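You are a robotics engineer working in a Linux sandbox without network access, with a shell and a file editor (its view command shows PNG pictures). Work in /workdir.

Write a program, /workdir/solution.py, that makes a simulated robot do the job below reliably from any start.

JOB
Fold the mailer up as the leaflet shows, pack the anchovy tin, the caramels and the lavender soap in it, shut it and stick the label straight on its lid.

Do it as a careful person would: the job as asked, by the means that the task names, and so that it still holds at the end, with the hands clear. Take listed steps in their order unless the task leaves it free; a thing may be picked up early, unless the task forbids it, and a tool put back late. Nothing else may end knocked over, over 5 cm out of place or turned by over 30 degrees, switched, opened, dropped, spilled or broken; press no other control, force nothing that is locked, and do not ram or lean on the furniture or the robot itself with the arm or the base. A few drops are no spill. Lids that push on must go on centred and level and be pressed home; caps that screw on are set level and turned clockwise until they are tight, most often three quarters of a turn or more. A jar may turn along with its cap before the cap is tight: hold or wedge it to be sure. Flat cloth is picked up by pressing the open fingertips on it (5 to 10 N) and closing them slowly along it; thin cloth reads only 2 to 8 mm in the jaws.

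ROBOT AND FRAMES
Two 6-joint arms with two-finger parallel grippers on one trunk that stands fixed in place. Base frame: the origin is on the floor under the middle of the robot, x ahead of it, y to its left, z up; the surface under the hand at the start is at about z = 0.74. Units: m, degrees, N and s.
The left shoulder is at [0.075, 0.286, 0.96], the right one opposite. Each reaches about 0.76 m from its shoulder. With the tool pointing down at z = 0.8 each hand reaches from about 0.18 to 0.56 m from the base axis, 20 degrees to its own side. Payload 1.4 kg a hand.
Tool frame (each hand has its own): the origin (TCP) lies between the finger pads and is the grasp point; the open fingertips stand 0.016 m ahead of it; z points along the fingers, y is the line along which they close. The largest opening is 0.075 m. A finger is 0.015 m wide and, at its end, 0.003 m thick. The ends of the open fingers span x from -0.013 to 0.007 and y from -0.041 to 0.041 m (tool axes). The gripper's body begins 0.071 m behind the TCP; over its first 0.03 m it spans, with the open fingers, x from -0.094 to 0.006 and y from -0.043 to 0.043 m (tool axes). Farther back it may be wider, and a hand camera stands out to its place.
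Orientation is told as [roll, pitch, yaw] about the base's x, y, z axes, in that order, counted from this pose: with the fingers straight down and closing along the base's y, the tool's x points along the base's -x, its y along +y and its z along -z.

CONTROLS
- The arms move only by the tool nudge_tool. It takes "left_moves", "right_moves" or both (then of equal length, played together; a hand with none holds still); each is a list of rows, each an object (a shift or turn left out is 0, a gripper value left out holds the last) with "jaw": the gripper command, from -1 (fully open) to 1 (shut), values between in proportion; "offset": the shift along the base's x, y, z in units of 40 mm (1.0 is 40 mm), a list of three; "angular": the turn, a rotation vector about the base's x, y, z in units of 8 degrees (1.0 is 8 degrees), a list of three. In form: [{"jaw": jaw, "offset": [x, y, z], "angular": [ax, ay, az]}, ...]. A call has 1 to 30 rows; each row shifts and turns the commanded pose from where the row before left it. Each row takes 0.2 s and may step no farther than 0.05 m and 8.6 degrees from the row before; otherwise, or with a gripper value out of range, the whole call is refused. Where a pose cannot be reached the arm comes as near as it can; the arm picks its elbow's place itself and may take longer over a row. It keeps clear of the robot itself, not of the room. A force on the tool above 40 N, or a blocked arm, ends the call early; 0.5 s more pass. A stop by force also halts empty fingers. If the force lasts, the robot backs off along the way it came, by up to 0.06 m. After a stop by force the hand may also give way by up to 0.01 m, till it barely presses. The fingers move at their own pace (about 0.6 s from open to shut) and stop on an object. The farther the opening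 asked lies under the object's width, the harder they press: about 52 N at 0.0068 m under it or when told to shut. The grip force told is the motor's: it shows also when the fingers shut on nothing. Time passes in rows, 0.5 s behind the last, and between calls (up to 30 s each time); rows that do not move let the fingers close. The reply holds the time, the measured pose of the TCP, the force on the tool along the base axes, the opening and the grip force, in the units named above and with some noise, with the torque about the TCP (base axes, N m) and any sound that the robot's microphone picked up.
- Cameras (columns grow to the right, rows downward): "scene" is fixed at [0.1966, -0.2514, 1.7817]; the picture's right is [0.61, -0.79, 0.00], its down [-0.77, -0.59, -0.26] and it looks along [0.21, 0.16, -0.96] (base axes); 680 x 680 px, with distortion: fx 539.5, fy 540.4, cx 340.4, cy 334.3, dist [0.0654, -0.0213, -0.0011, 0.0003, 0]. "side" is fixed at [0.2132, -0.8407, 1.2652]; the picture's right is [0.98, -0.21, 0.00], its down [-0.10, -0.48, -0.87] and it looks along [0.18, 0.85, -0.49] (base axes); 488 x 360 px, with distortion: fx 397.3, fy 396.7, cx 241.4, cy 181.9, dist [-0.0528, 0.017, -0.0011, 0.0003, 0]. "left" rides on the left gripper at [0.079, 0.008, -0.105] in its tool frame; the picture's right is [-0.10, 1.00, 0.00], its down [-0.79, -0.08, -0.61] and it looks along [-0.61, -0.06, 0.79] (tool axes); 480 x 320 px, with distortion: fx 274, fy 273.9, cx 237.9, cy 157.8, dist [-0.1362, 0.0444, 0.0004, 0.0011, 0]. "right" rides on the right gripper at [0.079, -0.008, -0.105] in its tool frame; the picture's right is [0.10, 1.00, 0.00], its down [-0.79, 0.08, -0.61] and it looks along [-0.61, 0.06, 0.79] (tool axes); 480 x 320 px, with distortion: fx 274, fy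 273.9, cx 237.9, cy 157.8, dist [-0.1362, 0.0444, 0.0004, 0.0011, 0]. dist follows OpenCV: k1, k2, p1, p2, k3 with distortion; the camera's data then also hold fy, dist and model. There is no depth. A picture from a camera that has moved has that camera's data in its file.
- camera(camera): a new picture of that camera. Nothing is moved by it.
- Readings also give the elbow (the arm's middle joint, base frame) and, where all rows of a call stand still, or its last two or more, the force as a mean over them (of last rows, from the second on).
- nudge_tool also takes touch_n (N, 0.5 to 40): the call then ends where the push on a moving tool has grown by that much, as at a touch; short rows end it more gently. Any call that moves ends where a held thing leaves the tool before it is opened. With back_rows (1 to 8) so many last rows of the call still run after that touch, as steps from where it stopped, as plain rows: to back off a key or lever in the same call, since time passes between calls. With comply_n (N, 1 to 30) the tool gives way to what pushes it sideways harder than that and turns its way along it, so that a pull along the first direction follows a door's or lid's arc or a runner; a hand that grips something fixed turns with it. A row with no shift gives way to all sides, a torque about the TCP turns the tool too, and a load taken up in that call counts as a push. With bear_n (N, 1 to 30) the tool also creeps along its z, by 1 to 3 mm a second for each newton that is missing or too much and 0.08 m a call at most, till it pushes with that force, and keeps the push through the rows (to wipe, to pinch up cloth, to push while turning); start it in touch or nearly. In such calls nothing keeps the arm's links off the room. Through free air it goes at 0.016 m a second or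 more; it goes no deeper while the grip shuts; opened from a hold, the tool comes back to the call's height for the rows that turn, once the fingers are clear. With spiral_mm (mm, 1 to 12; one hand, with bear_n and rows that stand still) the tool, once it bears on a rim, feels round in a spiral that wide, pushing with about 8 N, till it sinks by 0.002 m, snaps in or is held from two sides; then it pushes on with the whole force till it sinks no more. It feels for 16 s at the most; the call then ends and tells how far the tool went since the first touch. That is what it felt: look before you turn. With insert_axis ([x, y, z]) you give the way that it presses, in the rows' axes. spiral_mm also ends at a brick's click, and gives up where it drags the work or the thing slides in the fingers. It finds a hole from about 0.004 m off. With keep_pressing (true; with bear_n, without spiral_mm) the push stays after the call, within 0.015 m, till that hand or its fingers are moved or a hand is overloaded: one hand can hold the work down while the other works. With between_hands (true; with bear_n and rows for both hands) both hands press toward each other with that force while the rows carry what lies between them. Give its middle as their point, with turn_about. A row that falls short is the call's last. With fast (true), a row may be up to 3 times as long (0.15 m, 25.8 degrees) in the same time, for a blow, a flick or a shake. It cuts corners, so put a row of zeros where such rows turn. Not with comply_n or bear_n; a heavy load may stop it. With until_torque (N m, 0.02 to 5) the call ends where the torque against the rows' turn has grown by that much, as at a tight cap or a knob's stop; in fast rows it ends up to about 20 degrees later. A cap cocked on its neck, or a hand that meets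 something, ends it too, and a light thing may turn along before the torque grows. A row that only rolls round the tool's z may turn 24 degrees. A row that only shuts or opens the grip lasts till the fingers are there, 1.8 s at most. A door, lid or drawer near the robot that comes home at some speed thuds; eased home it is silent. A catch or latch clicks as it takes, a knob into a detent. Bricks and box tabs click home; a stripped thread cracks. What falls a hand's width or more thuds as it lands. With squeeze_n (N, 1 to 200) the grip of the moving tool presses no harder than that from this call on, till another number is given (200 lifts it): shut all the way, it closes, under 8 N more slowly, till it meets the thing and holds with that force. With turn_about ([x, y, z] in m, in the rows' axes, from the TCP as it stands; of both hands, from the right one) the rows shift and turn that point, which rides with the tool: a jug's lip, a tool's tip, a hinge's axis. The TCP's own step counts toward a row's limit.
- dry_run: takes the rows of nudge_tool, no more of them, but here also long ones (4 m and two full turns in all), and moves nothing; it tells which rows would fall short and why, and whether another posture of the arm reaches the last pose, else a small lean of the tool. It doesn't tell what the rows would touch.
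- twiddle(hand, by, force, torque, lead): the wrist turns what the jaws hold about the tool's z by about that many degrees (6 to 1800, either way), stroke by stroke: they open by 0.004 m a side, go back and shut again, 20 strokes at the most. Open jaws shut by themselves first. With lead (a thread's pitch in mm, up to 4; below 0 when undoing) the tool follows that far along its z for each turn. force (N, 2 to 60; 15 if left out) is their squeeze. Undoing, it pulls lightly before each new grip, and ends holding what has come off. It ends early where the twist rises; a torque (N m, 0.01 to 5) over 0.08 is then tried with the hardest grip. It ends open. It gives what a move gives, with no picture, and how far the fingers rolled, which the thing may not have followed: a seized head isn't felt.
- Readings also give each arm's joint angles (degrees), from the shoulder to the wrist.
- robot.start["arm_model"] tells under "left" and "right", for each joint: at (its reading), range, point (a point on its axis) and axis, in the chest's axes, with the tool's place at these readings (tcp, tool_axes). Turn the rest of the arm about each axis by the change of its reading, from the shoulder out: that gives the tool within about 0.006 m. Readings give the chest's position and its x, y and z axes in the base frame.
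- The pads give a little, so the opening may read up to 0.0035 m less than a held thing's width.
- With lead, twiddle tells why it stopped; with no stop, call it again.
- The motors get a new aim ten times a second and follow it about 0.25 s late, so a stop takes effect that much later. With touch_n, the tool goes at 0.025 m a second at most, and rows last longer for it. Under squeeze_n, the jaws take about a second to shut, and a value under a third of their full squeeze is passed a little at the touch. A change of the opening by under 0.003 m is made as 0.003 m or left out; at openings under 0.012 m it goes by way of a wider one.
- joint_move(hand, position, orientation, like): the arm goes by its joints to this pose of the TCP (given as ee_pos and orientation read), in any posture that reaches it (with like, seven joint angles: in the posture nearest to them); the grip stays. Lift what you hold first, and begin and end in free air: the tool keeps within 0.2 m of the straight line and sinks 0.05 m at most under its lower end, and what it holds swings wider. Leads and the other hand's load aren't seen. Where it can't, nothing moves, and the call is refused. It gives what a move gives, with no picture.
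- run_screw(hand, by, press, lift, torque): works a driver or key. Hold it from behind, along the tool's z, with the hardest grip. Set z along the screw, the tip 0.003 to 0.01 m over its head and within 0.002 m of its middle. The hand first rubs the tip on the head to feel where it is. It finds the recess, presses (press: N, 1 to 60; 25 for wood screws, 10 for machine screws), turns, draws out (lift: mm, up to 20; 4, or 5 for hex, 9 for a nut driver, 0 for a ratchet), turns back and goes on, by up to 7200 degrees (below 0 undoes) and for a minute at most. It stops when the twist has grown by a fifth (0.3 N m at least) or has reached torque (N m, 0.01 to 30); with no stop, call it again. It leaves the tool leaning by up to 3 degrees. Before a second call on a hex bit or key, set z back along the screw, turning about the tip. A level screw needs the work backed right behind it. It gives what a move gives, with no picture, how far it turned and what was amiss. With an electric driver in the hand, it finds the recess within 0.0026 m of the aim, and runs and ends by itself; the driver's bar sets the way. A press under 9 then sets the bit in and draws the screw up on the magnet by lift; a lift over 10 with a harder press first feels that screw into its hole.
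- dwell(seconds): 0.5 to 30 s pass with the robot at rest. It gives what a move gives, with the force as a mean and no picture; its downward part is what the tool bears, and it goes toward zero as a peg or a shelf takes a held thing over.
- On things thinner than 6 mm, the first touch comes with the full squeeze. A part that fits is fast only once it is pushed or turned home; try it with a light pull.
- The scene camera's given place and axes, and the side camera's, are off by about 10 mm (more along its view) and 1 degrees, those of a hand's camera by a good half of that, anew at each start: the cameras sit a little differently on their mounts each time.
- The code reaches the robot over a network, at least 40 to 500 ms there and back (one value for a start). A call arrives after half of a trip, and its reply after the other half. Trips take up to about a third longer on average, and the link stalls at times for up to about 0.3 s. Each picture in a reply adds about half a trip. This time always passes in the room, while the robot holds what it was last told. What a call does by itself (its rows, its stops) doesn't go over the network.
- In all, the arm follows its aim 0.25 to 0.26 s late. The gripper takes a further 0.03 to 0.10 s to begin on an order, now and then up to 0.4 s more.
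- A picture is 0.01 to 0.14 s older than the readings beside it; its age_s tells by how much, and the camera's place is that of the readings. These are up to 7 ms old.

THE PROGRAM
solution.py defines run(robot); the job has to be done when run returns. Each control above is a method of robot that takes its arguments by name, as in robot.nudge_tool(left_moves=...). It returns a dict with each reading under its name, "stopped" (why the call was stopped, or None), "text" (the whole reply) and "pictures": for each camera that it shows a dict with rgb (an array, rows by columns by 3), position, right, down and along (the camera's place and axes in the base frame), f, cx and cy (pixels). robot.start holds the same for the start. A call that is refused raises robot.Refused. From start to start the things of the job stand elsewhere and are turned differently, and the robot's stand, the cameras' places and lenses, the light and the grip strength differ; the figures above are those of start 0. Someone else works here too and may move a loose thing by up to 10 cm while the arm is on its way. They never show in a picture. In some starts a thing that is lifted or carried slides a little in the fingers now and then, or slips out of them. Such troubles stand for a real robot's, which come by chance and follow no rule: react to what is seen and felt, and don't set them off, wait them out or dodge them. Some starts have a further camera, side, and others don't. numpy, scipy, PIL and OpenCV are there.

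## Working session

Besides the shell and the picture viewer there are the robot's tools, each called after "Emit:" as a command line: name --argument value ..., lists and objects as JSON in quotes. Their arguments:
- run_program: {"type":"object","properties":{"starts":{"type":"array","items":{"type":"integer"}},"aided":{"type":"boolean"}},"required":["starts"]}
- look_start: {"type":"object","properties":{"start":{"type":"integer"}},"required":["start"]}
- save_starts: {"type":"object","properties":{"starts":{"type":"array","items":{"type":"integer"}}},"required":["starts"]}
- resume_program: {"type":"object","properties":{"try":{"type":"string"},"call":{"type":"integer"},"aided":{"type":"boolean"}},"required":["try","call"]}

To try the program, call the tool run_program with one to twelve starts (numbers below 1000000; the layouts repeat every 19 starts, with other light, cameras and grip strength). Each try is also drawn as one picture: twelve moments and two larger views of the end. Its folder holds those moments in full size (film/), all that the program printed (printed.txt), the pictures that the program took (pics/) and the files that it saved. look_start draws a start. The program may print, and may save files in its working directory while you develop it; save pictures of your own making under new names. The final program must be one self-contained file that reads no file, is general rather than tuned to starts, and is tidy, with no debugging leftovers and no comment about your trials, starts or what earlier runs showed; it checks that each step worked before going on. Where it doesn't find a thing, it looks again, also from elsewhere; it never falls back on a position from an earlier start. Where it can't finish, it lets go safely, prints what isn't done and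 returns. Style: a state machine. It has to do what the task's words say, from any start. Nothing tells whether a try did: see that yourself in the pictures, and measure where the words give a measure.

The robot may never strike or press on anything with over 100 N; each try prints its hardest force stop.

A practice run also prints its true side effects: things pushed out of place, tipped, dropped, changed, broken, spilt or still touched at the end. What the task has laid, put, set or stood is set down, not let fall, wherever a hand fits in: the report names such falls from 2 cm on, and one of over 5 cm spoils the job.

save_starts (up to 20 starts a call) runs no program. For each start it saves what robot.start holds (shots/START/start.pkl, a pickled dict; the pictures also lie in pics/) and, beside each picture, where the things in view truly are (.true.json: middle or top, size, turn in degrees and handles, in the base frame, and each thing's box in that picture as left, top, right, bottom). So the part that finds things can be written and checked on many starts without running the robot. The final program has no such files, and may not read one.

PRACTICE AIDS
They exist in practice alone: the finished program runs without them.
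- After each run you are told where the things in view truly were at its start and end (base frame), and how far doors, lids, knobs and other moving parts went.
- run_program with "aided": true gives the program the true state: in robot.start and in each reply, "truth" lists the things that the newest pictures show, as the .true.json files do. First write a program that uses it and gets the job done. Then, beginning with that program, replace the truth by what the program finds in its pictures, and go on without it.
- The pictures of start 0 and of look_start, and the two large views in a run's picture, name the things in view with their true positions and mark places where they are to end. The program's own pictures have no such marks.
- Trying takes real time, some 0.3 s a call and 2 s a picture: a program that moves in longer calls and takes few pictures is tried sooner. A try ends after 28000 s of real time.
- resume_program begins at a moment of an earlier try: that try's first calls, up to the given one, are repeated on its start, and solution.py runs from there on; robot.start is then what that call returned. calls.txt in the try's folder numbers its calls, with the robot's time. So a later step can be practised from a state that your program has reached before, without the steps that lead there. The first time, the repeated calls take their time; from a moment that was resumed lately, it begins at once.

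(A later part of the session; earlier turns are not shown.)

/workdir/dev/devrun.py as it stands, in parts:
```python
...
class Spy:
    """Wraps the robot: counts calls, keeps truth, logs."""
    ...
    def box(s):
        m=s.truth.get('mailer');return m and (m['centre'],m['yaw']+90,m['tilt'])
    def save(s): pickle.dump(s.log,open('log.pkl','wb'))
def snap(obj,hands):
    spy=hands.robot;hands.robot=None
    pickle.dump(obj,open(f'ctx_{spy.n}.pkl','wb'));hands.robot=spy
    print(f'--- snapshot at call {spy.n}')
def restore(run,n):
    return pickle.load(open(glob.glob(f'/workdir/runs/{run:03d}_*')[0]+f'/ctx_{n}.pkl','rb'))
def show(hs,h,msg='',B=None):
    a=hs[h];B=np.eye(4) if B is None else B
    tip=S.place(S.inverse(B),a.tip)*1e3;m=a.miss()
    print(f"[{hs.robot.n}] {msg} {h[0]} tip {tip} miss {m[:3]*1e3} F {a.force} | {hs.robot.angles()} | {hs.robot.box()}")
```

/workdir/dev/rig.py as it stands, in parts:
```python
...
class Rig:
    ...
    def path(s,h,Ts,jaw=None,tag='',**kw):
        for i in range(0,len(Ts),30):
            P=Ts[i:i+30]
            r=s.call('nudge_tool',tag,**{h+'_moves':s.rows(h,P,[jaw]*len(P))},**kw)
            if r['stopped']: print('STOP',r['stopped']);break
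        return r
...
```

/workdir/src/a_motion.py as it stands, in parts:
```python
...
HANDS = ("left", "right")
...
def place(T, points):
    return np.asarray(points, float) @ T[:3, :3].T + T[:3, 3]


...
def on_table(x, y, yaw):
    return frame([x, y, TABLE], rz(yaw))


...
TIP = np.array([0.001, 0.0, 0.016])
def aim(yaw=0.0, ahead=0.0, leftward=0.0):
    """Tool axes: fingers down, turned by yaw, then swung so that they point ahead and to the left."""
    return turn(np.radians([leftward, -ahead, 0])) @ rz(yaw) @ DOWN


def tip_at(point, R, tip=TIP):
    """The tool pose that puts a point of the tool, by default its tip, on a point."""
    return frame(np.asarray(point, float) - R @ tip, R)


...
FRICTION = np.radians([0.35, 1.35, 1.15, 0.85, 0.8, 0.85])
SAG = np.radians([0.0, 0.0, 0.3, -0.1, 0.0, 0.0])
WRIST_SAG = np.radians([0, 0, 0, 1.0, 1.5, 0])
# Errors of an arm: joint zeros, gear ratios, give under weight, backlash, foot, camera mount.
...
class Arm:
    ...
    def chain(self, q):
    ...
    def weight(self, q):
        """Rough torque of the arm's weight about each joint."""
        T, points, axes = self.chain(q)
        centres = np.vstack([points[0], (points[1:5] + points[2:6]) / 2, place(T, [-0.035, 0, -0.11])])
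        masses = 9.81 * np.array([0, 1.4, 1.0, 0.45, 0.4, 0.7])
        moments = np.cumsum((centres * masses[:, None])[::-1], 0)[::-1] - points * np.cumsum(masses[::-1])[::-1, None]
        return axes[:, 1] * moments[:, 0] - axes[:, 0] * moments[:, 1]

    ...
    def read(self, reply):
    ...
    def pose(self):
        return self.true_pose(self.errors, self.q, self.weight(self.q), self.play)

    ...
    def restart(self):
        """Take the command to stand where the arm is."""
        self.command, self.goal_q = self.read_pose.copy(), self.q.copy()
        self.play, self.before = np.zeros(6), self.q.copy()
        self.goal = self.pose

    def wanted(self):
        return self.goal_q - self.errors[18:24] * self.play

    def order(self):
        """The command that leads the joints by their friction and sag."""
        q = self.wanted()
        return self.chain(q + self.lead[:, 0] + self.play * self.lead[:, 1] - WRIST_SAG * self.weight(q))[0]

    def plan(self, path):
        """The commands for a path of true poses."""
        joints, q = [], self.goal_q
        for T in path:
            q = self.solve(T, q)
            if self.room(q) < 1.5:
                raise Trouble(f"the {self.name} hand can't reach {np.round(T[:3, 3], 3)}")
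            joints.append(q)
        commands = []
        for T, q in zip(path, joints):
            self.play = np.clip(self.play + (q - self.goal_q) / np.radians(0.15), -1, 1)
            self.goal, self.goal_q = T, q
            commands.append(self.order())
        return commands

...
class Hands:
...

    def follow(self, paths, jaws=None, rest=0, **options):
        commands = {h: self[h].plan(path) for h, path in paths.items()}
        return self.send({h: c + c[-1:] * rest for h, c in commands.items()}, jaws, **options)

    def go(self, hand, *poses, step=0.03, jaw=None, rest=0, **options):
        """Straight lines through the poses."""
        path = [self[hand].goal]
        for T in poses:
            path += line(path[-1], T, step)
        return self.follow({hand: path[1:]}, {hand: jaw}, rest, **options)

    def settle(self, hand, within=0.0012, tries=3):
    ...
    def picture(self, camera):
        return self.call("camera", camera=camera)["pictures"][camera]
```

```bash
cd /workdir/src; python3 - <<'EOF'
s=open('a_motion.py').read()
s=s.replace('''WRIST_SAG =''','''STIFFNESS = np.array([80.0, 80, 80, 10, 10, 10])
WRIST_SAG =''')
s=s.replace('''        self.play, self.before = np.zeros(6), self.q.copy()
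''','''        self.play, self.push, self.before = np.zeros(6), np.zeros(3), self.q.copy()
''')
s=s.replace('''        """The command that leads the joints by their friction and sag."""
        q = self.wanted()
        return self.chain(q + self.lead[:, 0] + self.play * self.lead[:, 1] - WRIST_SAG * self.weight(q))[0]
''','''        """The command that leads the joints by their friction, their sag and the push that is asked."""
        q = self.wanted()
        lead = self.lead[:, 0] + self.play * self.lead[:, 1] - WRIST_SAG * self.weight(q)
        return self.chain(q + lead + self.levers(q).T @ self.push / STIFFNESS)[0]

    def levers(self, q):
        T, points, axes = self.chain(q)
        return np.cross(axes, place(T, TIP) - points).T

    def felt(self):
        """The force with which the tip pushes, from how far the joints are held back."""
        levers = self.levers(self.q)
        torque = (self.wanted() - self.q) * STIFFNESS + levers.T @ self.push
        trust = 1 / (FRICTION * STIFFNESS)
        return np.linalg.lstsq(levers.T * trust[:, None], torque * trust, rcond=None)[0]
''')
s=s.replace('''    def plan(self, path):
        """The commands for a path of true poses."""''','''    def plan(self, path, push=None):
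        """The commands for a path of true poses; push is one force to ramp to, or one for each pose."""
        push = np.zeros(3) if push is None else np.asarray(push, float)
        pushes = push if push.ndim == 2 else np.linspace(self.push, push, len(path) + 1)[1:]''')
s=s.replace('''        for T, q in zip(path, joints):''','''        for T, q, self.push in zip(path, joints, pushes):''')
s=s.replace('''    def follow(self, paths, jaws=None, rest=0, **options):
        commands = {h: self[h].plan(path) for h, path in paths.items()}''','''    def follow(self, paths, jaws=None, rest=0, pushes=None, **options):
        commands = {h: self[h].plan(path, (pushes or {}).get(h)) for h, path in paths.items()}''')
s=s.replace('''step=0.03, jaw=None, rest=0, **options):''','''step=0.03, jaw=None, rest=0, push=None, **options):''')
s=s.replace('''{hand: jaw}, rest, **options)
''','''{hand: jaw}, rest, {hand: push}, **options)

    def press(self, hand, push, rows=3):
        """Stay, and push with this force."""
        return self.follow({hand: [self[hand].goal] * rows}, pushes={hand: push})
''')
open('a_motion.py','w').write(s)
s=open('../dev/devrun.py').read()
s=s.replace('''miss {m[:3]*1e3} F {a.force} |''','''miss {B[:3,:3].T@m[:3]*1e3} felt {B[:3,:3].T@a.felt()} |''').replace("return m and (m['centre'],m['yaw']+90,m['tilt'])","return m and '%.0f %.0f %.0f y%.0f t%.0f'%(*np.array(m['centre'])*1e3,m['yaw']+90,m['tilt'])")
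open('../dev/devrun.py','w').write(s)
EOF
cat > ../solution.py <<'EOF'
import sys; sys.path.insert(0,'/workdir/dev')
from devrun import *
from sol import *
def run(robot):
    spy=Spy(robot,10);hs=restore(8,10);hs.robot=spy
    for h in HANDS: hs[h].push=np.zeros(3)
    B=on_table(0.387,-0.059,-12.3)
    at=lambda p,R:B@tip_at(p,R)
    F=lambda *f:B[:3,:3]@np.array(f)
    try:
        hs.press('left',F(0,0,-6));show(hs,'left','',B)
        RR=aim(90,15,15)
        hs.go('right',at([-0.128,-0.05,0.007],RR),step=0.003,rest=1,free=True);show(hs,'right','',B)
        hs.go('right',at([-0.127,-0.05,0.0005],RR),step=0.003,push=F(0,0,-1.5));show(hs,'right','',B)
        hs.go('right',at([-0.123,-0.05,0.0005],RR),step=0.001,push=F(4,0,-1.5));show(hs,'right','',B)
        def arc(a,r=0.064): return at([-0.059-r*np.cos(np.radians(a)),-0.05,0.0005+r*np.sin(np.radians(a))],RR)
        for a in (2,5,10,15,20,30):
            hs.go('right',arc(a),step=0.003,push=F(3.5*np.cos(np.radians(a)),0,-3.5*np.sin(np.radians(a))));show(hs,'right',f'a {a}',B)
        hs.picture('right')
        hs.go('right',at([-0.135,-0.05,0.03],RR),step=0.005);show(hs,'right','released',B)
        hs.picture('scene')
        snap(hs,hs)
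    finally: spy.save()
EOF
```

```text
(no output)
```

Emit:
resume_program --try "runs/008_start5" --call 10 --aided true

```text
start 5: the program ran to its end; ended at 36 s after 13 calls; force stops 0; side effects: gp box is still touched; picture: runs/009_start5/film.png
truly, at the start (base frame, m): mailer middle [0.387, -0.059, 0.741], turned -102.0 degrees; anchovy tin middle [0.393, 0.273, 0.749], turned -74.0 degrees; mailer inside top [0.391, -0.06, 0.743], turned -102.0 degrees; caramels middle [0.613, 0.199, 0.749], turned 107.0 degrees; lavender soap middle [0.326, -0.37, 0.749], turned 77.0 degrees; label middle [0.448, -0.416, 0.815], turned -95.0 degrees; mailer left front ear middle [0.326, 0.078, 0.741], turned to -0.0 degrees (shut 90.0, open 0.0); mailer front wall middle [0.299, -0.04, 0.741], turned to 0.0 degrees (shut 90.0, open 0.0); mailer left outer wall middle [0.415, 0.068, 0.741], turned to -0.0 degrees (shut 90.0, open 0.0); mailer right front ear middle [0.274, -0.159, 0.741], turned to -0.0 degrees (shut 90.0, open 0.0); mailer left wall top middle [0.422, 0.102, 0.741], turned to 0.0 degrees (shut 90.0, open 0.0); mailer right outer wall middle [0.359, -0.186, 0.741], turned to -0.0 degrees (shut 90.0, open 0.0); mailer right wall top middle [0.352, -0.22, 0.741], turned to 0.0 degrees (shut 90.0, open 0.0); mailer left inner wall middle [0.429, 0.135, 0.741], turned to 0.0 degrees (shut 90.0, open 0.0); mailer right inner wall middle [0.345, -0.254, 0.741], turned to 0.0 degrees (shut 90.0, open 0.0); mailer right back ear middle [0.448, -0.197, 0.741], turned to 0.0 degrees (shut 90.0, open 0.0)
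truly, at the end (base frame, m): mailer middle [0.389, -0.06, 0.741], turned -101.0 degrees; anchovy tin middle [0.393, 0.273, 0.749], turned -74.0 degrees; mailer inside top [0.392, -0.061, 0.743], turned -101.0 degrees; caramels middle [0.613, 0.199, 0.749], turned 107.0 degrees; lavender soap middle [0.326, -0.37, 0.749], turned 77.0 degrees; label middle [0.448, -0.416, 0.815], turned -95.0 degrees; mailer left outer wall middle [0.414, 0.067, 0.742], turned to 0.0 degrees (shut 90.0, open 0.0); mailer front wall middle [0.3, -0.042, 0.742], turned to 0.7 degrees (shut 90.0, open 0.0); mailer left back ear middle [0.5, 0.041, 0.742], turned to 0.0 degrees (shut 90.0, open 0.0); mailer back wall middle [0.477, -0.078, 0.741], turned to 0.0 degrees (shut 90.0, open 0.0); mailer right front ear middle [0.277, -0.161, 0.742], turned to 0.0 degrees (shut 90.0, open 0.0); mailer left wall top middle [0.421, 0.102, 0.742], turned to -0.0 degrees (shut 90.0, open 0.0); mailer left front ear middle [0.325, 0.076, 0.742], turned to 0.0 degrees (shut 90.0, open 0.0); mailer left inner wall middle [0.428, 0.135, 0.742], turned to -0.0 degrees (shut 90.0, open 0.0); mailer left lid wing middle [0.587, 0.012, 0.742], turned to 0.0 degrees (shut 90.0, open 0.0); mailer right outer wall middle [0.363, -0.187, 0.741], turned to -0.0 degrees (shut 90.0, open 0.0)
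truly, parts that move: mailer left front ear turns from 90 (shut) to 0 (open) degrees: -0 at the start, -0 to -0 on the way, 0 at the end; mailer front wall turns from 90 (shut) to 0 (open) degrees: 0 at the start, 0 to 0.7 on the way, 0.7 at the end; mailer left outer wall turns from 90 (shut) to 0 (open) degrees: -0 at the start, -0 to -0 on the way, 0 at the end; mailer right front ear turns from 90 (shut) to 0 (open) degrees: -0 at the start, -0 to -0 on the way, 0 at the end; mailer left wall top turns from 90 (shut) to 0 (open) degrees: 0 at the start, 0 to 0 on the way, -0 at the end; mailer right outer wall turns from 90 (shut) to 0 (open) degrees: -0 at the start, -0 to -0 on the way, -0 at the end; mailer right wall top turns from 90 (shut) to 0 (open) degrees: 0 at the start, 0 to 0 on the way, 0 at the end; mailer left inner wall turns from 90 (shut) to 0 (open) degrees: 0 at the start, 0 to 0 on the way, -0 at the end
[11]  l tip [20.1 59.3  0.8] miss [ -0.1   0.3 -12.6] felt [ -0.3  -1.  -10.1] |  | 387 -59 741 y-12 t0
[12]  r tip [-127.   -48.8    7.5] miss [-0.9 -1.  -0.5] felt [-0.5 -0.5  0.7] |  | 387 -59 741 y-12 t0
[13]  r tip [-128.2  -53.3    1.1] miss [ 1.   3.2 -0.6] felt [-0.2  0.3  0.5] |  | 387 -59 741 y-12 t0
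[14]  r tip [-119.7  -50.1    1.6] miss [-3.2  0.1 -1.1] felt [2.8 0.2 1.4] |  | 388 -60 741 y-12 t0
[15] a 2 r tip [-119.2  -49.7    2.2] miss [-3.7 -0.4  0.6] felt [ 1.8 -0.   4.4] |  | 388 -60 741 y-12 t0
[16] a 5 r tip [-110.1  -44.    11.5] miss [-12.   -5.9  -5.2] felt [0.4 0.  3.5] | FW=1 | 389 -60 741 y-11 t0
[17] a 10 r tip [-107.8  -40.3   17.6] miss [-13.5  -9.3  -5.7] felt [-0.2 -0.9  3.2] | FW=1 | 389 -60 741 y-11 t0
[18] a 15 r tip [-107.7  -40.    22.2] miss [-12.4  -9.5  -4.8] felt [ 0.1 -1.2  1.9] | FW=1 | 389 -60 741 y-11 t0
[19] a 20 r tip [-104.2  -41.7   28. ] miss [-14.2  -7.9  -5.3] felt [-1.  -1.   3.9] | FW=1 | 389 -60 741 y-11 t0
[20] a 30 r tip [-100.6  -44.5   36.3] miss [-13.   -5.3  -3.6] felt [-0.9 -0.8  2. ] | FW=1 | 389 -60 741 y-11 t0
[22] released r tip [-131.6  -45.8   30.7] miss [-3.2 -4.  -0.6] felt [-0.9 -0.7  0.5] | FW=1 | 389 -60 741 y-11 t0
--- snapshot at call 23
```

```bash
cd /workdir; ls; ls runs dev src; cat src/a_motion.py
```

```text
dev
pics
runs
shots
solution.py
src
start0
dev:
__pycache__
an1.py
an2.py
an3.py
an4.py
an5.py
an6.py
an7.py
cal5.pkl
cal5.py
devrun.py
kin.py
lib_dev.py
mont.py
rig.py
vis0.py

runs:
002_start6
003_start5
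004_start5
005_start5
006_start5
007_start5
008_start5
009_start5

src:
a_motion.py
import numpy as np
import cv2
from scipy.optimize import least_squares
from scipy.spatial.transform import Rotation

HANDS = ("left", "right")
SIDE = {"left": 1.0, "right": -1.0}
TABLE = 0.74
OPEN, SHUT = -1.0, 1.0


class Trouble(Exception):
    """A step that could not be done."""


# ---------------------------------------------------------------- geometry

def unit(v):
    v = np.asarray(v, float)
    return v / np.linalg.norm(v)


def turn(v):
    """Rotation matrix of a rotation vector."""
    return cv2.Rodrigues(np.asarray(v, float))[0]


def rx(degrees):
    return turn([np.radians(degrees), 0, 0])


def ry(degrees):
    return turn([0, np.radians(degrees), 0])


def rz(degrees):
    return turn([0, 0, np.radians(degrees)])


def frame(p=(0, 0, 0), R=np.eye(3)):
    T = np.eye(4)
    T[:3, :3] = R
    T[:3, 3] = p
    return T


def inverse(T):
    return frame(-T[:3, :3].T @ T[:3, 3], T[:3, :3].T)


def place(T, points):
    return np.asarray(points, float) @ T[:3, :3].T + T[:3, 3]


def gap(A, B):
    """Shift and rotation vector that lead from pose B to pose A."""
    R = A[:3, :3] @ B[:3, :3].T
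    axis = np.array([R[2, 1] - R[1, 2], R[0, 2] - R[2, 0], R[1, 0] - R[0, 1]]) / 2
    sine = np.sqrt(axis @ axis)
    angle = np.arctan2(sine, (np.trace(R) - 1) / 2)
    if angle > 3.0:
        return np.r_[A[:3, 3] - B[:3, 3], Rotation.from_matrix(R).as_rotvec()]
    return np.r_[A[:3, 3] - B[:3, 3], axis * (angle / sine if sine > 1e-9 else 1.0)]


def moved(T, step):
    return frame(T[:3, 3] + step[:3], turn(step[3:]) @ T[:3, :3])


def shifted(T, shift):
    return frame(T[:3, 3] + shift, T[:3, :3])


def wrap(degrees, period=360.0):
    return (degrees + period / 2) % period - period / 2


def heading(T):
    return np.degrees(np.arctan2(T[1, 0], T[0, 0]))


def on_table(x, y, yaw):
    return frame([x, y, TABLE], rz(yaw))


DOWN = np.diag([-1.0, 1.0, -1.0])
TIP = np.array([0.001, 0.0, 0.016])


def aim(yaw=0.0, ahead=0.0, leftward=0.0):
    """Tool axes: fingers down, turned by yaw, then swung so that they point ahead and to the left."""
    return turn(np.radians([leftward, -ahead, 0])) @ rz(yaw) @ DOWN


def tip_at(point, R, tip=TIP):
    """The tool pose that puts a point of the tool, by default its tip, on a point."""
    return frame(np.asarray(point, float) - R @ tip, R)


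def line(A, B, step=0.03, swing=5.0):
    d = gap(B, A)
    n = int(max(1, np.ceil(np.linalg.norm(d[:3]) / step), np.ceil(np.degrees(np.linalg.norm(d[3:])) / swing)))
    a, b = place(A, TIP), place(B, TIP)
    return [tip_at(a + (b - a) * k / n, turn(d[3:] * k / n) @ A[:3, :3]) for k in range(1, n + 1)]


# ---------------------------------------------------------------- arms

JOINTS = [0, 1, 3, 4, 5, 6]
FRICTION = np.radians([0.35, 1.35, 1.15, 0.85, 0.8, 0.85])
SAG = np.radians([0.0, 0.0, 0.3, -0.1, 0.0, 0.0])
STIFFNESS = np.array([80.0, 80, 80, 10, 10, 10])
WRIST_SAG = np.radians([0, 0, 0, 1.0, 1.5, 0])
# Errors of an arm: joint zeros, gear ratios, give under weight, backlash, foot, camera mount.
ERROR_SIZES = np.r_[[0.03] * 6, [0.012] * 6, [0, 0.002, 0.003, 0.01, 0.01, 0], [0.002] * 6,
                    [0.003] * 3, [0.006] * 3, [0.005] * 3, [0.01] * 3] + 1e-9


class Arm:
    """Kinematics of one arm, its calibration, and the state of its command."""

    def __init__(self, name, start):
        model, chest = start["arm_model"][name], np.array(start["chest position"])
        self.name = name
        self.zero = np.radians(model["at"])[JOINTS]
        self.limits = np.radians(model["range"])[JOINTS]
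        self.points = np.array(model["point"])[JOINTS] + chest
        self.axes = np.array([unit(model["axis"][j]) for j in JOINTS])
        self.tool = frame(model["tcp"] + chest, Rotation.from_matrix(np.transpose(model["tool_axes"])).as_matrix())
        self.middle = np.radians([30, 35, 85, 55, 90, 0])
        self.errors = np.zeros(len(ERROR_SIZES))
        self.lead = np.c_[-SAG, FRICTION]
        self.doubt = np.tile(np.eye(2) * np.radians(0.4) ** 2, (6, 1, 1))
        self.read(start)
        self.restart()

    def chain(self, q):
        R, t = np.eye(3), np.zeros(3)
        points, axes = np.empty((6, 3)), np.empty((6, 3))
        for j in range(6):
            points[j], axes[j] = R @ self.points[j] + t, R @ self.axes[j]
            R = R @ turn(self.axes[j] * (q[j] - self.zero[j]))
            t = points[j] - R @ self.points[j]
        return frame(t, R) @ self.tool, points, axes

    def jacobian(self, q):
        T, points, axes = self.chain(q)
        r = T[:3, 3] - points
        return T, np.vstack([(axes[:, [1, 2, 0]] * r[:, [2, 0, 1]] - axes[:, [2, 0, 1]] * r[:, [1, 2, 0]]).T, axes.T])

    def weight(self, q):
        """Rough torque of the arm's weight about each joint."""
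        T, points, axes = self.chain(q)
        centres = np.vstack([points[0], (points[1:5] + points[2:6]) / 2, place(T, [-0.035, 0, -0.11])])
        masses = 9.81 * np.array([0, 1.4, 1.0, 0.45, 0.4, 0.7])
        moments = np.cumsum((centres * masses[:, None])[::-1], 0)[::-1] - points * np.cumsum(masses[::-1])[::-1, None]
        return axes[:, 1] * moments[:, 0] - axes[:, 0] * moments[:, 1]

    def joint_errors(self, errors, q, weight, play):
        return errors[:6] + errors[6:12] * (q - self.middle) + errors[12:18] * weight + errors[18:24] * play

    def true_pose(self, errors, q, weight, play):
        foot = frame(errors[24:27], turn(errors[27:30]))
        return foot @ self.chain(q + self.joint_errors(errors, q, weight, play))[0]

    def solve(self, T, q):
        """Joint readings, near q, at which the tool truly has the pose T; None if there are none."""
        e = self.errors
        T = inverse(frame(e[24:27], turn(e[27:30]))) @ T
        scale = np.array([1, 1, 1, 0.2, 0.2, 0.2])
        q = q + self.joint_errors(e, q, self.weight(q), 0)
        for _ in range(30):
            now, J = self.jacobian(q)
            miss, J = gap(T, now) * scale, J * scale[:, None]
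            if miss @ miss < 1e-9:
                return q - self.joint_errors(e, q - e[:6], self.weight(q), 0)
            dq = np.linalg.solve(J.T @ J + 1e-6 * np.eye(6), J.T @ miss)
            q = q + dq * min(1.0, 0.4 / np.abs(dq).max())
        return None

    def room(self, q):
        """Degrees left to the nearest joint limit, or to the stretched elbow."""
        if q is None:
            return -90.0
        return np.degrees(min((q - self.limits[:, 0]).min(), (self.limits[:, 1] - q).min(), q[2] - np.radians(28)))

    def read(self, reply):
        R = Rotation.from_euler("xyz", reply[self.name + "_orientation"], degrees=True).as_matrix() @ DOWN
        self.read_pose = frame(reply[self.name + "_ee_pos"], R)
        q = np.radians(reply[self.name + "_joint angles"])[JOINTS]
        T, J = self.jacobian(q)
        trust = np.array([10, 10, 10, 1, 1, 1.0])
        J = J * trust[:, None]
        self.q = q + np.linalg.solve(J.T @ J + np.eye(6), J.T @ (gap(self.read_pose, T) * trust))
        self.opening = reply[self.name + "_opening"]
        self.force = np.array(reply[self.name + "_ft_force"])

    @property
    def pose(self):
        return self.true_pose(self.errors, self.q, self.weight(self.q), self.play)

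    @property
    def tip(self):
        return place(self.pose, TIP)

    def restart(self):
        """Take the command to stand where the arm is."""
        self.command, self.goal_q = self.read_pose.copy(), self.q.copy()
        self.play, self.push, self.before = np.zeros(6), np.zeros(3), self.q.copy()
        self.goal = self.pose

    def wanted(self):
        return self.goal_q - self.errors[18:24] * self.play

    def order(self):
        """The command that leads the joints by their friction, their sag and the push that is asked."""
        q = self.wanted()
        lead = self.lead[:, 0] + self.play * self.lead[:, 1] - WRIST_SAG * self.weight(q)
        return self.chain(q + lead + self.levers(q).T @ self.push / STIFFNESS)[0]

    def levers(self, q):
        T, points, axes = self.chain(q)
        return np.cross(axes, place(T, TIP) - points).T

    def felt(self):
        """The force with which the tip pushes, from how far the joints are held back."""
        levers = self.levers(self.q)
        torque = (self.wanted() - self.q) * STIFFNESS + levers.T @ self.push
        trust = 1 / (FRICTION * STIFFNESS)
        return np.linalg.lstsq(levers.T * trust[:, None], torque * trust, rcond=None)[0]

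    def plan(self, path, push=None):
        """The commands for a path of true poses; push is one force to ramp to, or one for each pose."""
        push = np.zeros(3) if push is None else np.asarray(push, float)
        pushes = push if push.ndim == 2 else np.linspace(self.push, push, len(path) + 1)[1:]
        joints, q = [], self.goal_q
        for T in path:
            q = self.solve(T, q)
            if self.room(q) < 1.5:
                raise Trouble(f"the {self.name} hand can't reach {np.round(T[:3, 3], 3)}")
            joints.append(q)
        commands = []
        for T, q, self.push in zip(path, joints, pushes):
            self.play = np.clip(self.play + (q - self.goal_q) / np.radians(0.15), -1, 1)
            self.goal, self.goal_q = T, q
            commands.append(self.order())
        return commands

    def learn(self):
        """After a move in free air: refine by how much each joint has to be led."""
        miss, went = self.wanted() - self.q, self.q - self.before
        drift = np.radians(0.04 + 0.15 * min(1.0, np.abs(went).max() / 0.3)) ** 2
        for j in range(6):
            self.doubt[j] += np.eye(2) * drift
            sliding = went[j] * self.play[j] > np.radians(0.15)
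            if abs(self.play[j]) > 0.9 and (sliding or miss[j] * self.play[j] > 0) and abs(miss[j]) < 0.05:
                row = np.array([1.0, self.play[j]])
                gain = self.doubt[j] @ row / (row @ self.doubt[j] @ row + np.radians(0.13) ** 2)
                self.lead[j] += gain * miss[j]
                self.doubt[j] -= np.outer(gain, row @ self.doubt[j])

    def correct(self):
        """The command that takes up what the joints still lack."""
        miss = self.wanted() - self.q
        self.play = np.where(np.abs(miss) > np.radians([0.1, 0.15, 0.15, 0.25, 0.25, 0.4]), np.sign(miss), self.play)
        return self.order()

    def miss(self):
        return gap(self.goal, self.pose)


class Hands:
    """Moves both arms along paths of true tool poses."""

    def __init__(self, robot):
        self.robot = robot
        self.arms = {h: Arm(h, robot.start) for h in HANDS}
        self.reply = robot.start
        self.heard = ""

    def __getitem__(self, hand):
        return self.arms[hand]

    def call(self, tool, **arguments):
        reply = getattr(self.robot, tool)(**arguments)
        if "left_ee_pos" in reply:
            self.reply = reply
            self.heard += str(reply.get("sound", ""))
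            for arm in self.arms.values():
                arm.read(reply)
        return reply

    def send(self, commands, jaws=None, free=False, **options):
        """Play lists of commands, one for each hand that moves; free says that they end in free air."""
        for h in commands:
            self[h].before = self[h].q.copy()
        count = max(len(c) for c in commands.values())
        rows = {h: [] for h in commands}
        for k in range(count):
            steps = {h: gap(c[min(k, len(c) - 1)], self[h].command) for h, c in commands.items()}
            parts = int(max(max(np.linalg.norm(s[:3]) / 0.048, np.linalg.norm(s[3:]) / 0.145) for s in steps.values())) + 1
            for h, s in steps.items():
                row = {"offset": (s[:3] / parts / 0.04).tolist(), "angular": (np.degrees(s[3:]) / parts / 8).tolist()}
                if jaws and jaws.get(h) is not None:
                    row["jaw"] = float(jaws[h])
                rows[h] += [row] * parts
                self[h].command = moved(self[h].command, s)
        for k in range(0, len(next(iter(rows.values()))), 30):
            reply = self.call("nudge_tool", **{h + "_moves": r[k:k + 30] for h, r in rows.items()}, **options)
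            if reply["stopped"]:
                for h in rows:
                    self[h].restart()
                return reply["stopped"]
        if free:
            for h in rows:
                self[h].learn()
        return None

    def follow(self, paths, jaws=None, rest=0, pushes=None, **options):
        commands = {h: self[h].plan(path, (pushes or {}).get(h)) for h, path in paths.items()}
        return self.send({h: c + c[-1:] * rest for h, c in commands.items()}, jaws, **options)

    def go(self, hand, *poses, step=0.03, jaw=None, rest=0, push=None, **options):
        """Straight lines through the poses."""
        path = [self[hand].goal]
        for T in poses:
            path += line(path[-1], T, step)
        return self.follow({hand: path[1:]}, {hand: jaw}, rest, {hand: push}, **options)

    def press(self, hand, push, rows=3):
        """Stay, and push with this force."""
        return self.follow({hand: [self[hand].goal] * rows}, pushes={hand: push})

    def settle(self, hand, within=0.0012, tries=3):
        """In free air: correct the command till the tip is where it should be."""
        arm = self[hand]
        for _ in range(tries):
            miss = arm.miss()
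            if np.linalg.norm(miss[:3]) < within and np.linalg.norm(miss[3:]) < 0.015:
                break
            self.send({hand: [arm.correct()] * 2}, free=True)

    def limber(self):
        """Rock all joints a little, to learn their friction."""
        middle = {h: self[h].goal_q.copy() for h in HANDS}
        for sign in (1, -1, 1, -1):
            paths = {}
            for h, arm in self.arms.items():
                end = middle[h] + sign * np.radians([2, 2, -2, 2, 2, 2])
                paths[h] = [arm.true_pose(arm.errors, q, arm.weight(q), 0) for q in np.linspace(arm.goal_q, end, 5)[1:]]
            self.follow(paths, rest=1, free=True)

    def grip(self, hand, jaw, **options):
        return self.send({hand: [self[hand].command] * 2}, {hand: jaw}, **options)

    def picture(self, camera):
        return self.call("camera", camera=camera)["pictures"][camera]
```

```bash
cd /workdir; cat solution.py; cat dev/devrun.py; cat dev/vis0.py; cat dev/cal5.py
```

```text
import sys; sys.path.insert(0,'/workdir/dev')
from devrun import *
from sol import *
def run(robot):
    spy=Spy(robot,10);hs=restore(8,10);hs.robot=spy
    for h in HANDS: hs[h].push=np.zeros(3)
    B=on_table(0.387,-0.059,-12.3)
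    at=lambda p,R:B@tip_at(p,R)
    F=lambda *f:B[:3,:3]@np.array(f)
    try:
        hs.press('left',F(0,0,-6));show(hs,'left','',B)
        RR=aim(90,15,15)
        hs.go('right',at([-0.128,-0.05,0.007],RR),step=0.003,rest=1,free=True);show(hs,'right','',B)
        hs.go('right',at([-0.127,-0.05,0.0005],RR),step=0.003,push=F(0,0,-1.5));show(hs,'right','',B)
        hs.go('right',at([-0.123,-0.05,0.0005],RR),step=0.001,push=F(4,0,-1.5));show(hs,'right','',B)
        def arc(a,r=0.064): return at([-0.059-r*np.cos(np.radians(a)),-0.05,0.0005+r*np.sin(np.radians(a))],RR)
        for a in (2,5,10,15,20,30):
            hs.go('right',arc(a),step=0.003,push=F(3.5*np.cos(np.radians(a)),0,-3.5*np.sin(np.radians(a))));show(hs,'right',f'a {a}',B)
        hs.picture('right')
        hs.go('right',at([-0.135,-0.05,0.03],RR),step=0.005);show(hs,'right','released',B)
        hs.picture('scene')
        snap(hs,hs)
    finally: spy.save()
"""Development harness: loads src/*.py into one namespace, logs calls, snapshots for resuming."""
import glob, pickle, sys, types, os, numpy as np
def load_src():
    if 'sol' in sys.modules: return sys.modules['sol']
    m=types.ModuleType('sol');sys.modules['sol']=m
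    for f in sorted(glob.glob('/workdir/src/*.py')):
        exec(compile(open(f).read(),f,'exec'),m.__dict__)
    return m
S=load_src()
np.set_printoptions(precision=1,suppress=True,linewidth=200)
class Spy:
    """Wraps the robot: counts calls, keeps truth, logs."""
    def __init__(s,robot,n=0):
        s._r=robot;s.start=robot.start;s.Refused=robot.Refused;s.n=n;s.log=[];s.truth={t['name']:t for t in robot.start.get('truth',[])};s.fresh=set(s.truth);s.hook=None
    def __getattr__(s,name):
        def f(**kw):
            r=getattr(s._r,name)(**kw);s.n+=1
            for t in r.get('truth',[]): s.truth[t['name']]=t
            s.fresh={t['name'] for t in r.get('truth',[])}
            s.log.append(dict(n=s.n,name=name,kw=kw,r=r,extra=s.hook() if s.hook else None))
            if r.get('stopped'): print(f'   [{s.n}] STOPPED',r['stopped'])
            for l in r['text'].split('\n'):
                if l.split(':')[0] in ('sound','heard','sounds','note') or 'short' in l: print(f'   [{s.n}] >>',l[:200])
            return r
        return f
    def angles(s):
        ab=lambda n:''.join(w[0] for w in n.split()[1:]).upper()
        return ' '.join(f"{ab(n)}={t['now']:.0f}{'' if n in s.fresh else '?'}" for n,t in sorted(s.truth.items()) if 'now' in t and abs(t['now'])>0.5)
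    def box(s):
        m=s.truth.get('mailer');return m and '%.0f %.0f %.0f y%.0f t%.0f'%(*np.array(m['centre'])*1e3,m['yaw']+90,m['tilt'])
    def save(s): pickle.dump(s.log,open('log.pkl','wb'))
def snap(obj,hands):
    spy=hands.robot;hands.robot=None
    pickle.dump(obj,open(f'ctx_{spy.n}.pkl','wb'));hands.robot=spy
    print(f'--- snapshot at call {spy.n}')
def restore(run,n):
    return pickle.load(open(glob.glob(f'/workdir/runs/{run:03d}_*')[0]+f'/ctx_{n}.pkl','rb'))
def show(hs,h,msg='',B=None):
    a=hs[h];B=np.eye(4) if B is None else B
    tip=S.place(S.inverse(B),a.tip)*1e3;m=a.miss()
    print(f"[{hs.robot.n}] {msg} {h[0]} tip {tip} miss {B[:3,:3].T@m[:3]*1e3} felt {B[:3,:3].T@a.felt()} | {hs.robot.angles()} | {hs.robot.box()}")
import numpy as np, cv2
from kin import *
from scipy.ndimage import map_coordinates
def camT(cam):
    R=np.array([cam['right'],cam['down'],cam['along']],float).T
    return pose(cam['position'],Rot.from_matrix(R).as_matrix())
def lens(cam,q):
    x=q[...,0]/q[...,2];y=q[...,1]/q[...,2]
    k1,k2,p1,p2,k3=cam['dist']
    r2=x*x+y*y;g=1+k1*r2+k2*r2*r2+k3*r2**3
    xd=x*g+2*p1*x*y+p2*(r2+2*x*x);yd=y*g+p1*(r2+2*y*y)+2*p2*x*y
    return np.stack([cam['f']*xd+cam['cx'],cam['fy']*yd+cam['cy']],-1)
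def projT(cam,T,P): return lens(cam,(P-T[:3,3])@T[:3,:3])
HALF=[(0.011,-0.1208),(0.095,-0.1208),(0.095,-0.119),(0.1225,-0.1178),(0.148,-0.1035),(0.148,-0.0598),(0.1603,-0.0598),(0.1603,-0.056),(0.227,-0.053),
      (0.227,0.053),(0.1603,0.056),(0.1603,0.0598),(0.148,0.0598),(0.148,0.1035),(0.1225,0.1178),(0.098,0.119),(0.100,0.128),(0.112,0.1368),(0.14,0.1735),(0.14,0.2105),(0.0875,0.2295),(0.0875,0.237),(0.0815,0.237),(0.0815,0.274),(0.077,0.286),(0.062,0.2928),(0,0.2928)]
def outline(step=0.004):
    pts=np.array(HALF+[(-u,v) for u,v in HALF[::-1]]);P=[];N=[]
    for a,b in zip(pts[:-1],pts[1:]):
        L=np.linalg.norm(b-a)
        if L<0.02: continue
        d=(b-a)/L
        for s in np.arange(0.004,L-0.003,step):
            p=a+d*s
            if abs(p[0])>0.229 and 0.016<abs(p[1])<0.045: continue
            P.append(p);N.append([d[1],-d[0]])
    return np.array(P),np.array(N)
def edges(cam,T,rng):
    """T: camera in blank frame (z=0 table)."""
    P,N=outline();rgb=cam['rgb'].astype(np.float32)+4
    facing=((T[:2,3]-P)*N).sum(1)>0
    P3=np.c_[P,np.where(facing,0.0,0.0028)];N3=np.c_[N,0*N[:,0]]
    q=(P3-T[:3,3])@T[:3,:3]
    ok=(q[:,2]>0.03)&(np.hypot(q[:,0],q[:,1])<1.35*q[:,2])
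    P3=P3[ok];N3=N3[ok]
    uv=projT(cam,T,P3);t=projT(cam,T,P3+0.001*np.cross([0,0,1],N3))-uv
    n=np.c_[t[:,1],-t[:,0]];n/=np.linalg.norm(n,axis=1)[:,None]
    n*=np.sign(((projT(cam,T,P3+0.001*N3)-uv)*n).sum(1))[:,None]
    s=np.arange(-rng-6,rng+6.1,0.5)
    S=uv[:,None]+s[None,:,None]*n[:,None]
    prof=cv2.remap(rgb,S[...,0].astype(np.float32),S[...,1].astype(np.float32),cv2.INTER_LINEAR,borderMode=cv2.BORDER_CONSTANT,borderValue=(1,1,1))
    R=prof[...,0];blue=(prof[...,2]-R)/prof.sum(-1)
    g=(R[:,14:-10]-R[:,10:-14])
    good=(blue[:,:-24]>0.15)&(prof[:,:-24,2]>60)&(blue[:,24:]<0.1)&(R[:,24:]>70)&(R[:,24:]>1.4*R[:,:-24])
    g=np.where(good,g,0);k=g.argmax(1);i=np.arange(len(k))
    ok=(g[i,k]>8)&(k>0)&(k<g.shape[1]-1)
    k=np.clip(k,1,g.shape[1]-2);G=R[:,14:-10]-R[:,10:-14]
    a,b,c=G[i,k-1],G[i,k],G[i,k+1];off=np.clip(0.5*(a-c)/np.minimum(a-2*b+c,-1e-3),-1,1)
    d=s[12:-12][k]+0.5*off
    return P3[ok],(uv+d[:,None]*n)[ok],n[ok]
def move(T,x): return pose(T[:3,3]+x[:3],rotv(x[3:])@T[:3,:3])
def fit(cam,T,ranges=(35,30,20,12,6,3,3)):
    from scipy.optimize import least_squares
    T0=T
    for rng in ranges:
        P,uv,n=edges(cam,T,rng)
        if len(P)<20: return T,0,9
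        f=lambda x:np.r_[((projT(cam,move(T,x),P)-uv)*n).sum(1),diff(move(T,x),T0)/[.01,.01,.01,.06,.06,.06]*max(rng/3,.5)]
        r=least_squares(f,np.zeros(6),loss='cauchy',f_scale=max(rng/5,0.5),x_scale=[.01]*3+[.03]*3)
        T=move(T,r.x)
    e=r.fun[:-6]
    return T,int((abs(e)<1).sum()),np.median(abs(e))
def rect(cam,T,res=0.00025,z=0.0028,u=(-0.25,0.25),v=(-0.14,0.31)):
    V,U=np.meshgrid(np.arange(v[1],v[0],-res),np.arange(u[0],u[1],res),indexing='ij')
    q=(np.stack([U,V,U*0+z],-1)-T[:3,3])@T[:3,:3]
    uv=lens(cam,q).astype(np.float32)
    ok=(q[...,2]>0.02)&(np.hypot(q[...,0],q[...,1])<1.35*q[...,2])
    uv[~ok]=-10
    return cv2.remap(cam['rgb'],uv[...,0],uv[...,1],cv2.INTER_CUBIC),np.linalg.norm(q,axis=-1)
def blankT(m): return pose([m['centre'][0],m['centre'][1],0.74],rotv([0,0,np.radians(m['yaw'])]))
def find_tip(cam,uv0,rad=38):
    rgb=cv2.GaussianBlur(cam['rgb'].astype(np.float32),(0,0),0.7)
    k=4;x0,y0=int(uv0[0])-rad,int(uv0[1])-rad
    win=rgb[y0:y0+2*rad+30,x0:x0+2*rad].max(-1)
    win=cv2.resize(win,None,fx=k,fy=k,interpolation=cv2.INTER_LINEAR)
    dark=np.percentile(win[-20*k:],15);light=np.percentile(win[:rad*k],50)
    m=(win<(dark+light)/2).astype(np.uint8)
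    m=cv2.morphologyEx(m,cv2.MORPH_OPEN,cv2.getStructuringElement(cv2.MORPH_ELLIPSE,(13,13)))
    n,lab,st,_=cv2.connectedComponentsWithStats(m)
    if n<2: return None
    i=1+st[1:,4].argmax();ys,xs=np.nonzero(lab==i);top=ys.min()
    if top<4: return None
    band=ys<top+3*k
    return np.array([x0+(xs[band].mean()+.5)/k-.5,y0+top/k-.5])
from devrun import *
import vis0, rig
from sol import *
st,log=pickle.load(open('/workdir/runs/004_start5/log.pkl','rb'))
out=pickle.load(open('/tmp/fits.pkl','rb'))
B=vis0.blankT({'centre':[0.387,-0.059],'yaw':-102.3})
res={}
for h in HANDS:
    arm=Arm(h,st);D=[];K=rig.Kin(st['arm_model'][h])
    for L,c,T,n,e in out:
        if c!=h or L['n']==47: continue
        cam=L['r']['pictures'][c];P_,uv,n_=vis0.edges(cam,T,3)
        r=((vis0.projT(cam,T,P_)-uv)*n_).sum(1);ok=abs(r)<1.2
        arm.read(L['last']);q=arm.q;qc,_=K.ik(L['cmd'][h],q)
        D.append(dict(cam=cam,P=P_[ok],uv=uv[ok],n=n_[ok],q=q,X=inverse(arm.read_pose)@vis0.camT(cam),g=arm.weight(q),play=np.tanh((qc-q)/0.005)))
    cam=st['pictures'][h];X=D[0]['X'];tips=np.array([[0.0065,-0.039,0.016],[0.0065,0.039,0.016]])
    tuv=np.array([vis0.find_tip(cam,vis0.projT(cam,X,t)) for t in tips])
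    def f(y):
        x=y*ERROR_SIZES;M=frame(x[30:33],turn(x[33:36]))
        return np.concatenate([((vis0.projT(d['cam'],inverse(B)@arm.true_pose(x,d['q'],d['g'],d['play'])@d['X']@M,d['P'])-d['uv'])*d['n']).sum(1)/5 for d in D]+[y,(vis0.projT(cam,X@M,tips)-tuv).ravel()/0.7])
    r=least_squares(f,np.zeros(36));res[h]=r.x*ERROR_SIZES
    print(h,'rms',5*r.fun[:-40].std(),'tips',r.fun[-4:]*.7);print(r.x.reshape(6,6))
pickle.dump(res,open('cal5.pkl','wb'))
```

```bash
cd /workdir; ls start0/pics runs/009_start5 runs/009_start5/pics runs/009_start5/film; cat runs/009_start5/printed.txt; cat start0/pics/000_scene.true.json 2>/dev/null | head -50
```

```text
runs/009_start5:
calls.txt
ctx_23.pkl
film
film.png
log.pkl
pics
printed.txt
solution.py

runs/009_start5/film:
00_0s.png
01_5s.png
02_5s.png
03_12s.png
04_20s.png
05_20s.png
06_20s.png
07_26s.png
08_32s.png
09_36s.png
10_36s.png
11_36s.png

runs/009_start5/pics:
014_scene.json
014_scene.png
027_right.json
027_right.png
029_scene.json
029_scene.png

start0/pics:
000_left.json
000_left.png
000_right.json
000_right.png
000_scene.json
000_scene.png
000_side.json
000_side.png
[11]  l tip [20.1 59.3  0.8] miss [ -0.1   0.3 -12.6] felt [ -0.3  -1.  -10.1] |  | 387 -59 741 y-12 t0
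[12]  r tip [-127.   -48.8    7.5] miss [-0.9 -1.  -0.5] felt [-0.5 -0.5  0.7] |  | 387 -59 741 y-12 t0
[13]  r tip [-128.2  -53.3    1.1] miss [ 1.   3.2 -0.6] felt [-0.2  0.3  0.5] |  | 387 -59 741 y-12 t0
[14]  r tip [-119.7  -50.1    1.6] miss [-3.2  0.1 -1.1] felt [2.8 0.2 1.4] |  | 388 -60 741 y-12 t0
[15] a 2 r tip [-119.2  -49.7    2.2] miss [-3.7 -0.4  0.6] felt [ 1.8 -0.   4.4] |  | 388 -60 741 y-12 t0
[16] a 5 r tip [-110.1  -44.    11.5] miss [-12.   -5.9  -5.2] felt [0.4 0.  3.5] | FW=1 | 389 -60 741 y-11 t0
[17] a 10 r tip [-107.8  -40.3   17.6] miss [-13.5  -9.3  -5.7] felt [-0.2 -0.9  3.2] | FW=1 | 389 -60 741 y-11 t0
[18] a 15 r tip [-107.7  -40.    22.2] miss [-12.4  -9.5  -4.8] felt [ 0.1 -1.2  1.9] | FW=1 | 389 -60 741 y-11 t0
[19] a 20 r tip [-104.2  -41.7   28. ] miss [-14.2  -7.9  -5.3] felt [-1.  -1.   3.9] | FW=1 | 389 -60 741 y-11 t0
[20] a 30 r tip [-100.6  -44.5   36.3] miss [-13.   -5.3  -3.6] felt [-0.9 -0.8  2. ] | FW=1 | 389 -60 741 y-11 t0
[22] released r tip [-131.6  -45.8   30.7] miss [-3.2 -4.  -0.6] felt [-0.9 -0.7  0.5] | FW=1 | 389 -60 741 y-11 t0
--- snapshot at call 23
```

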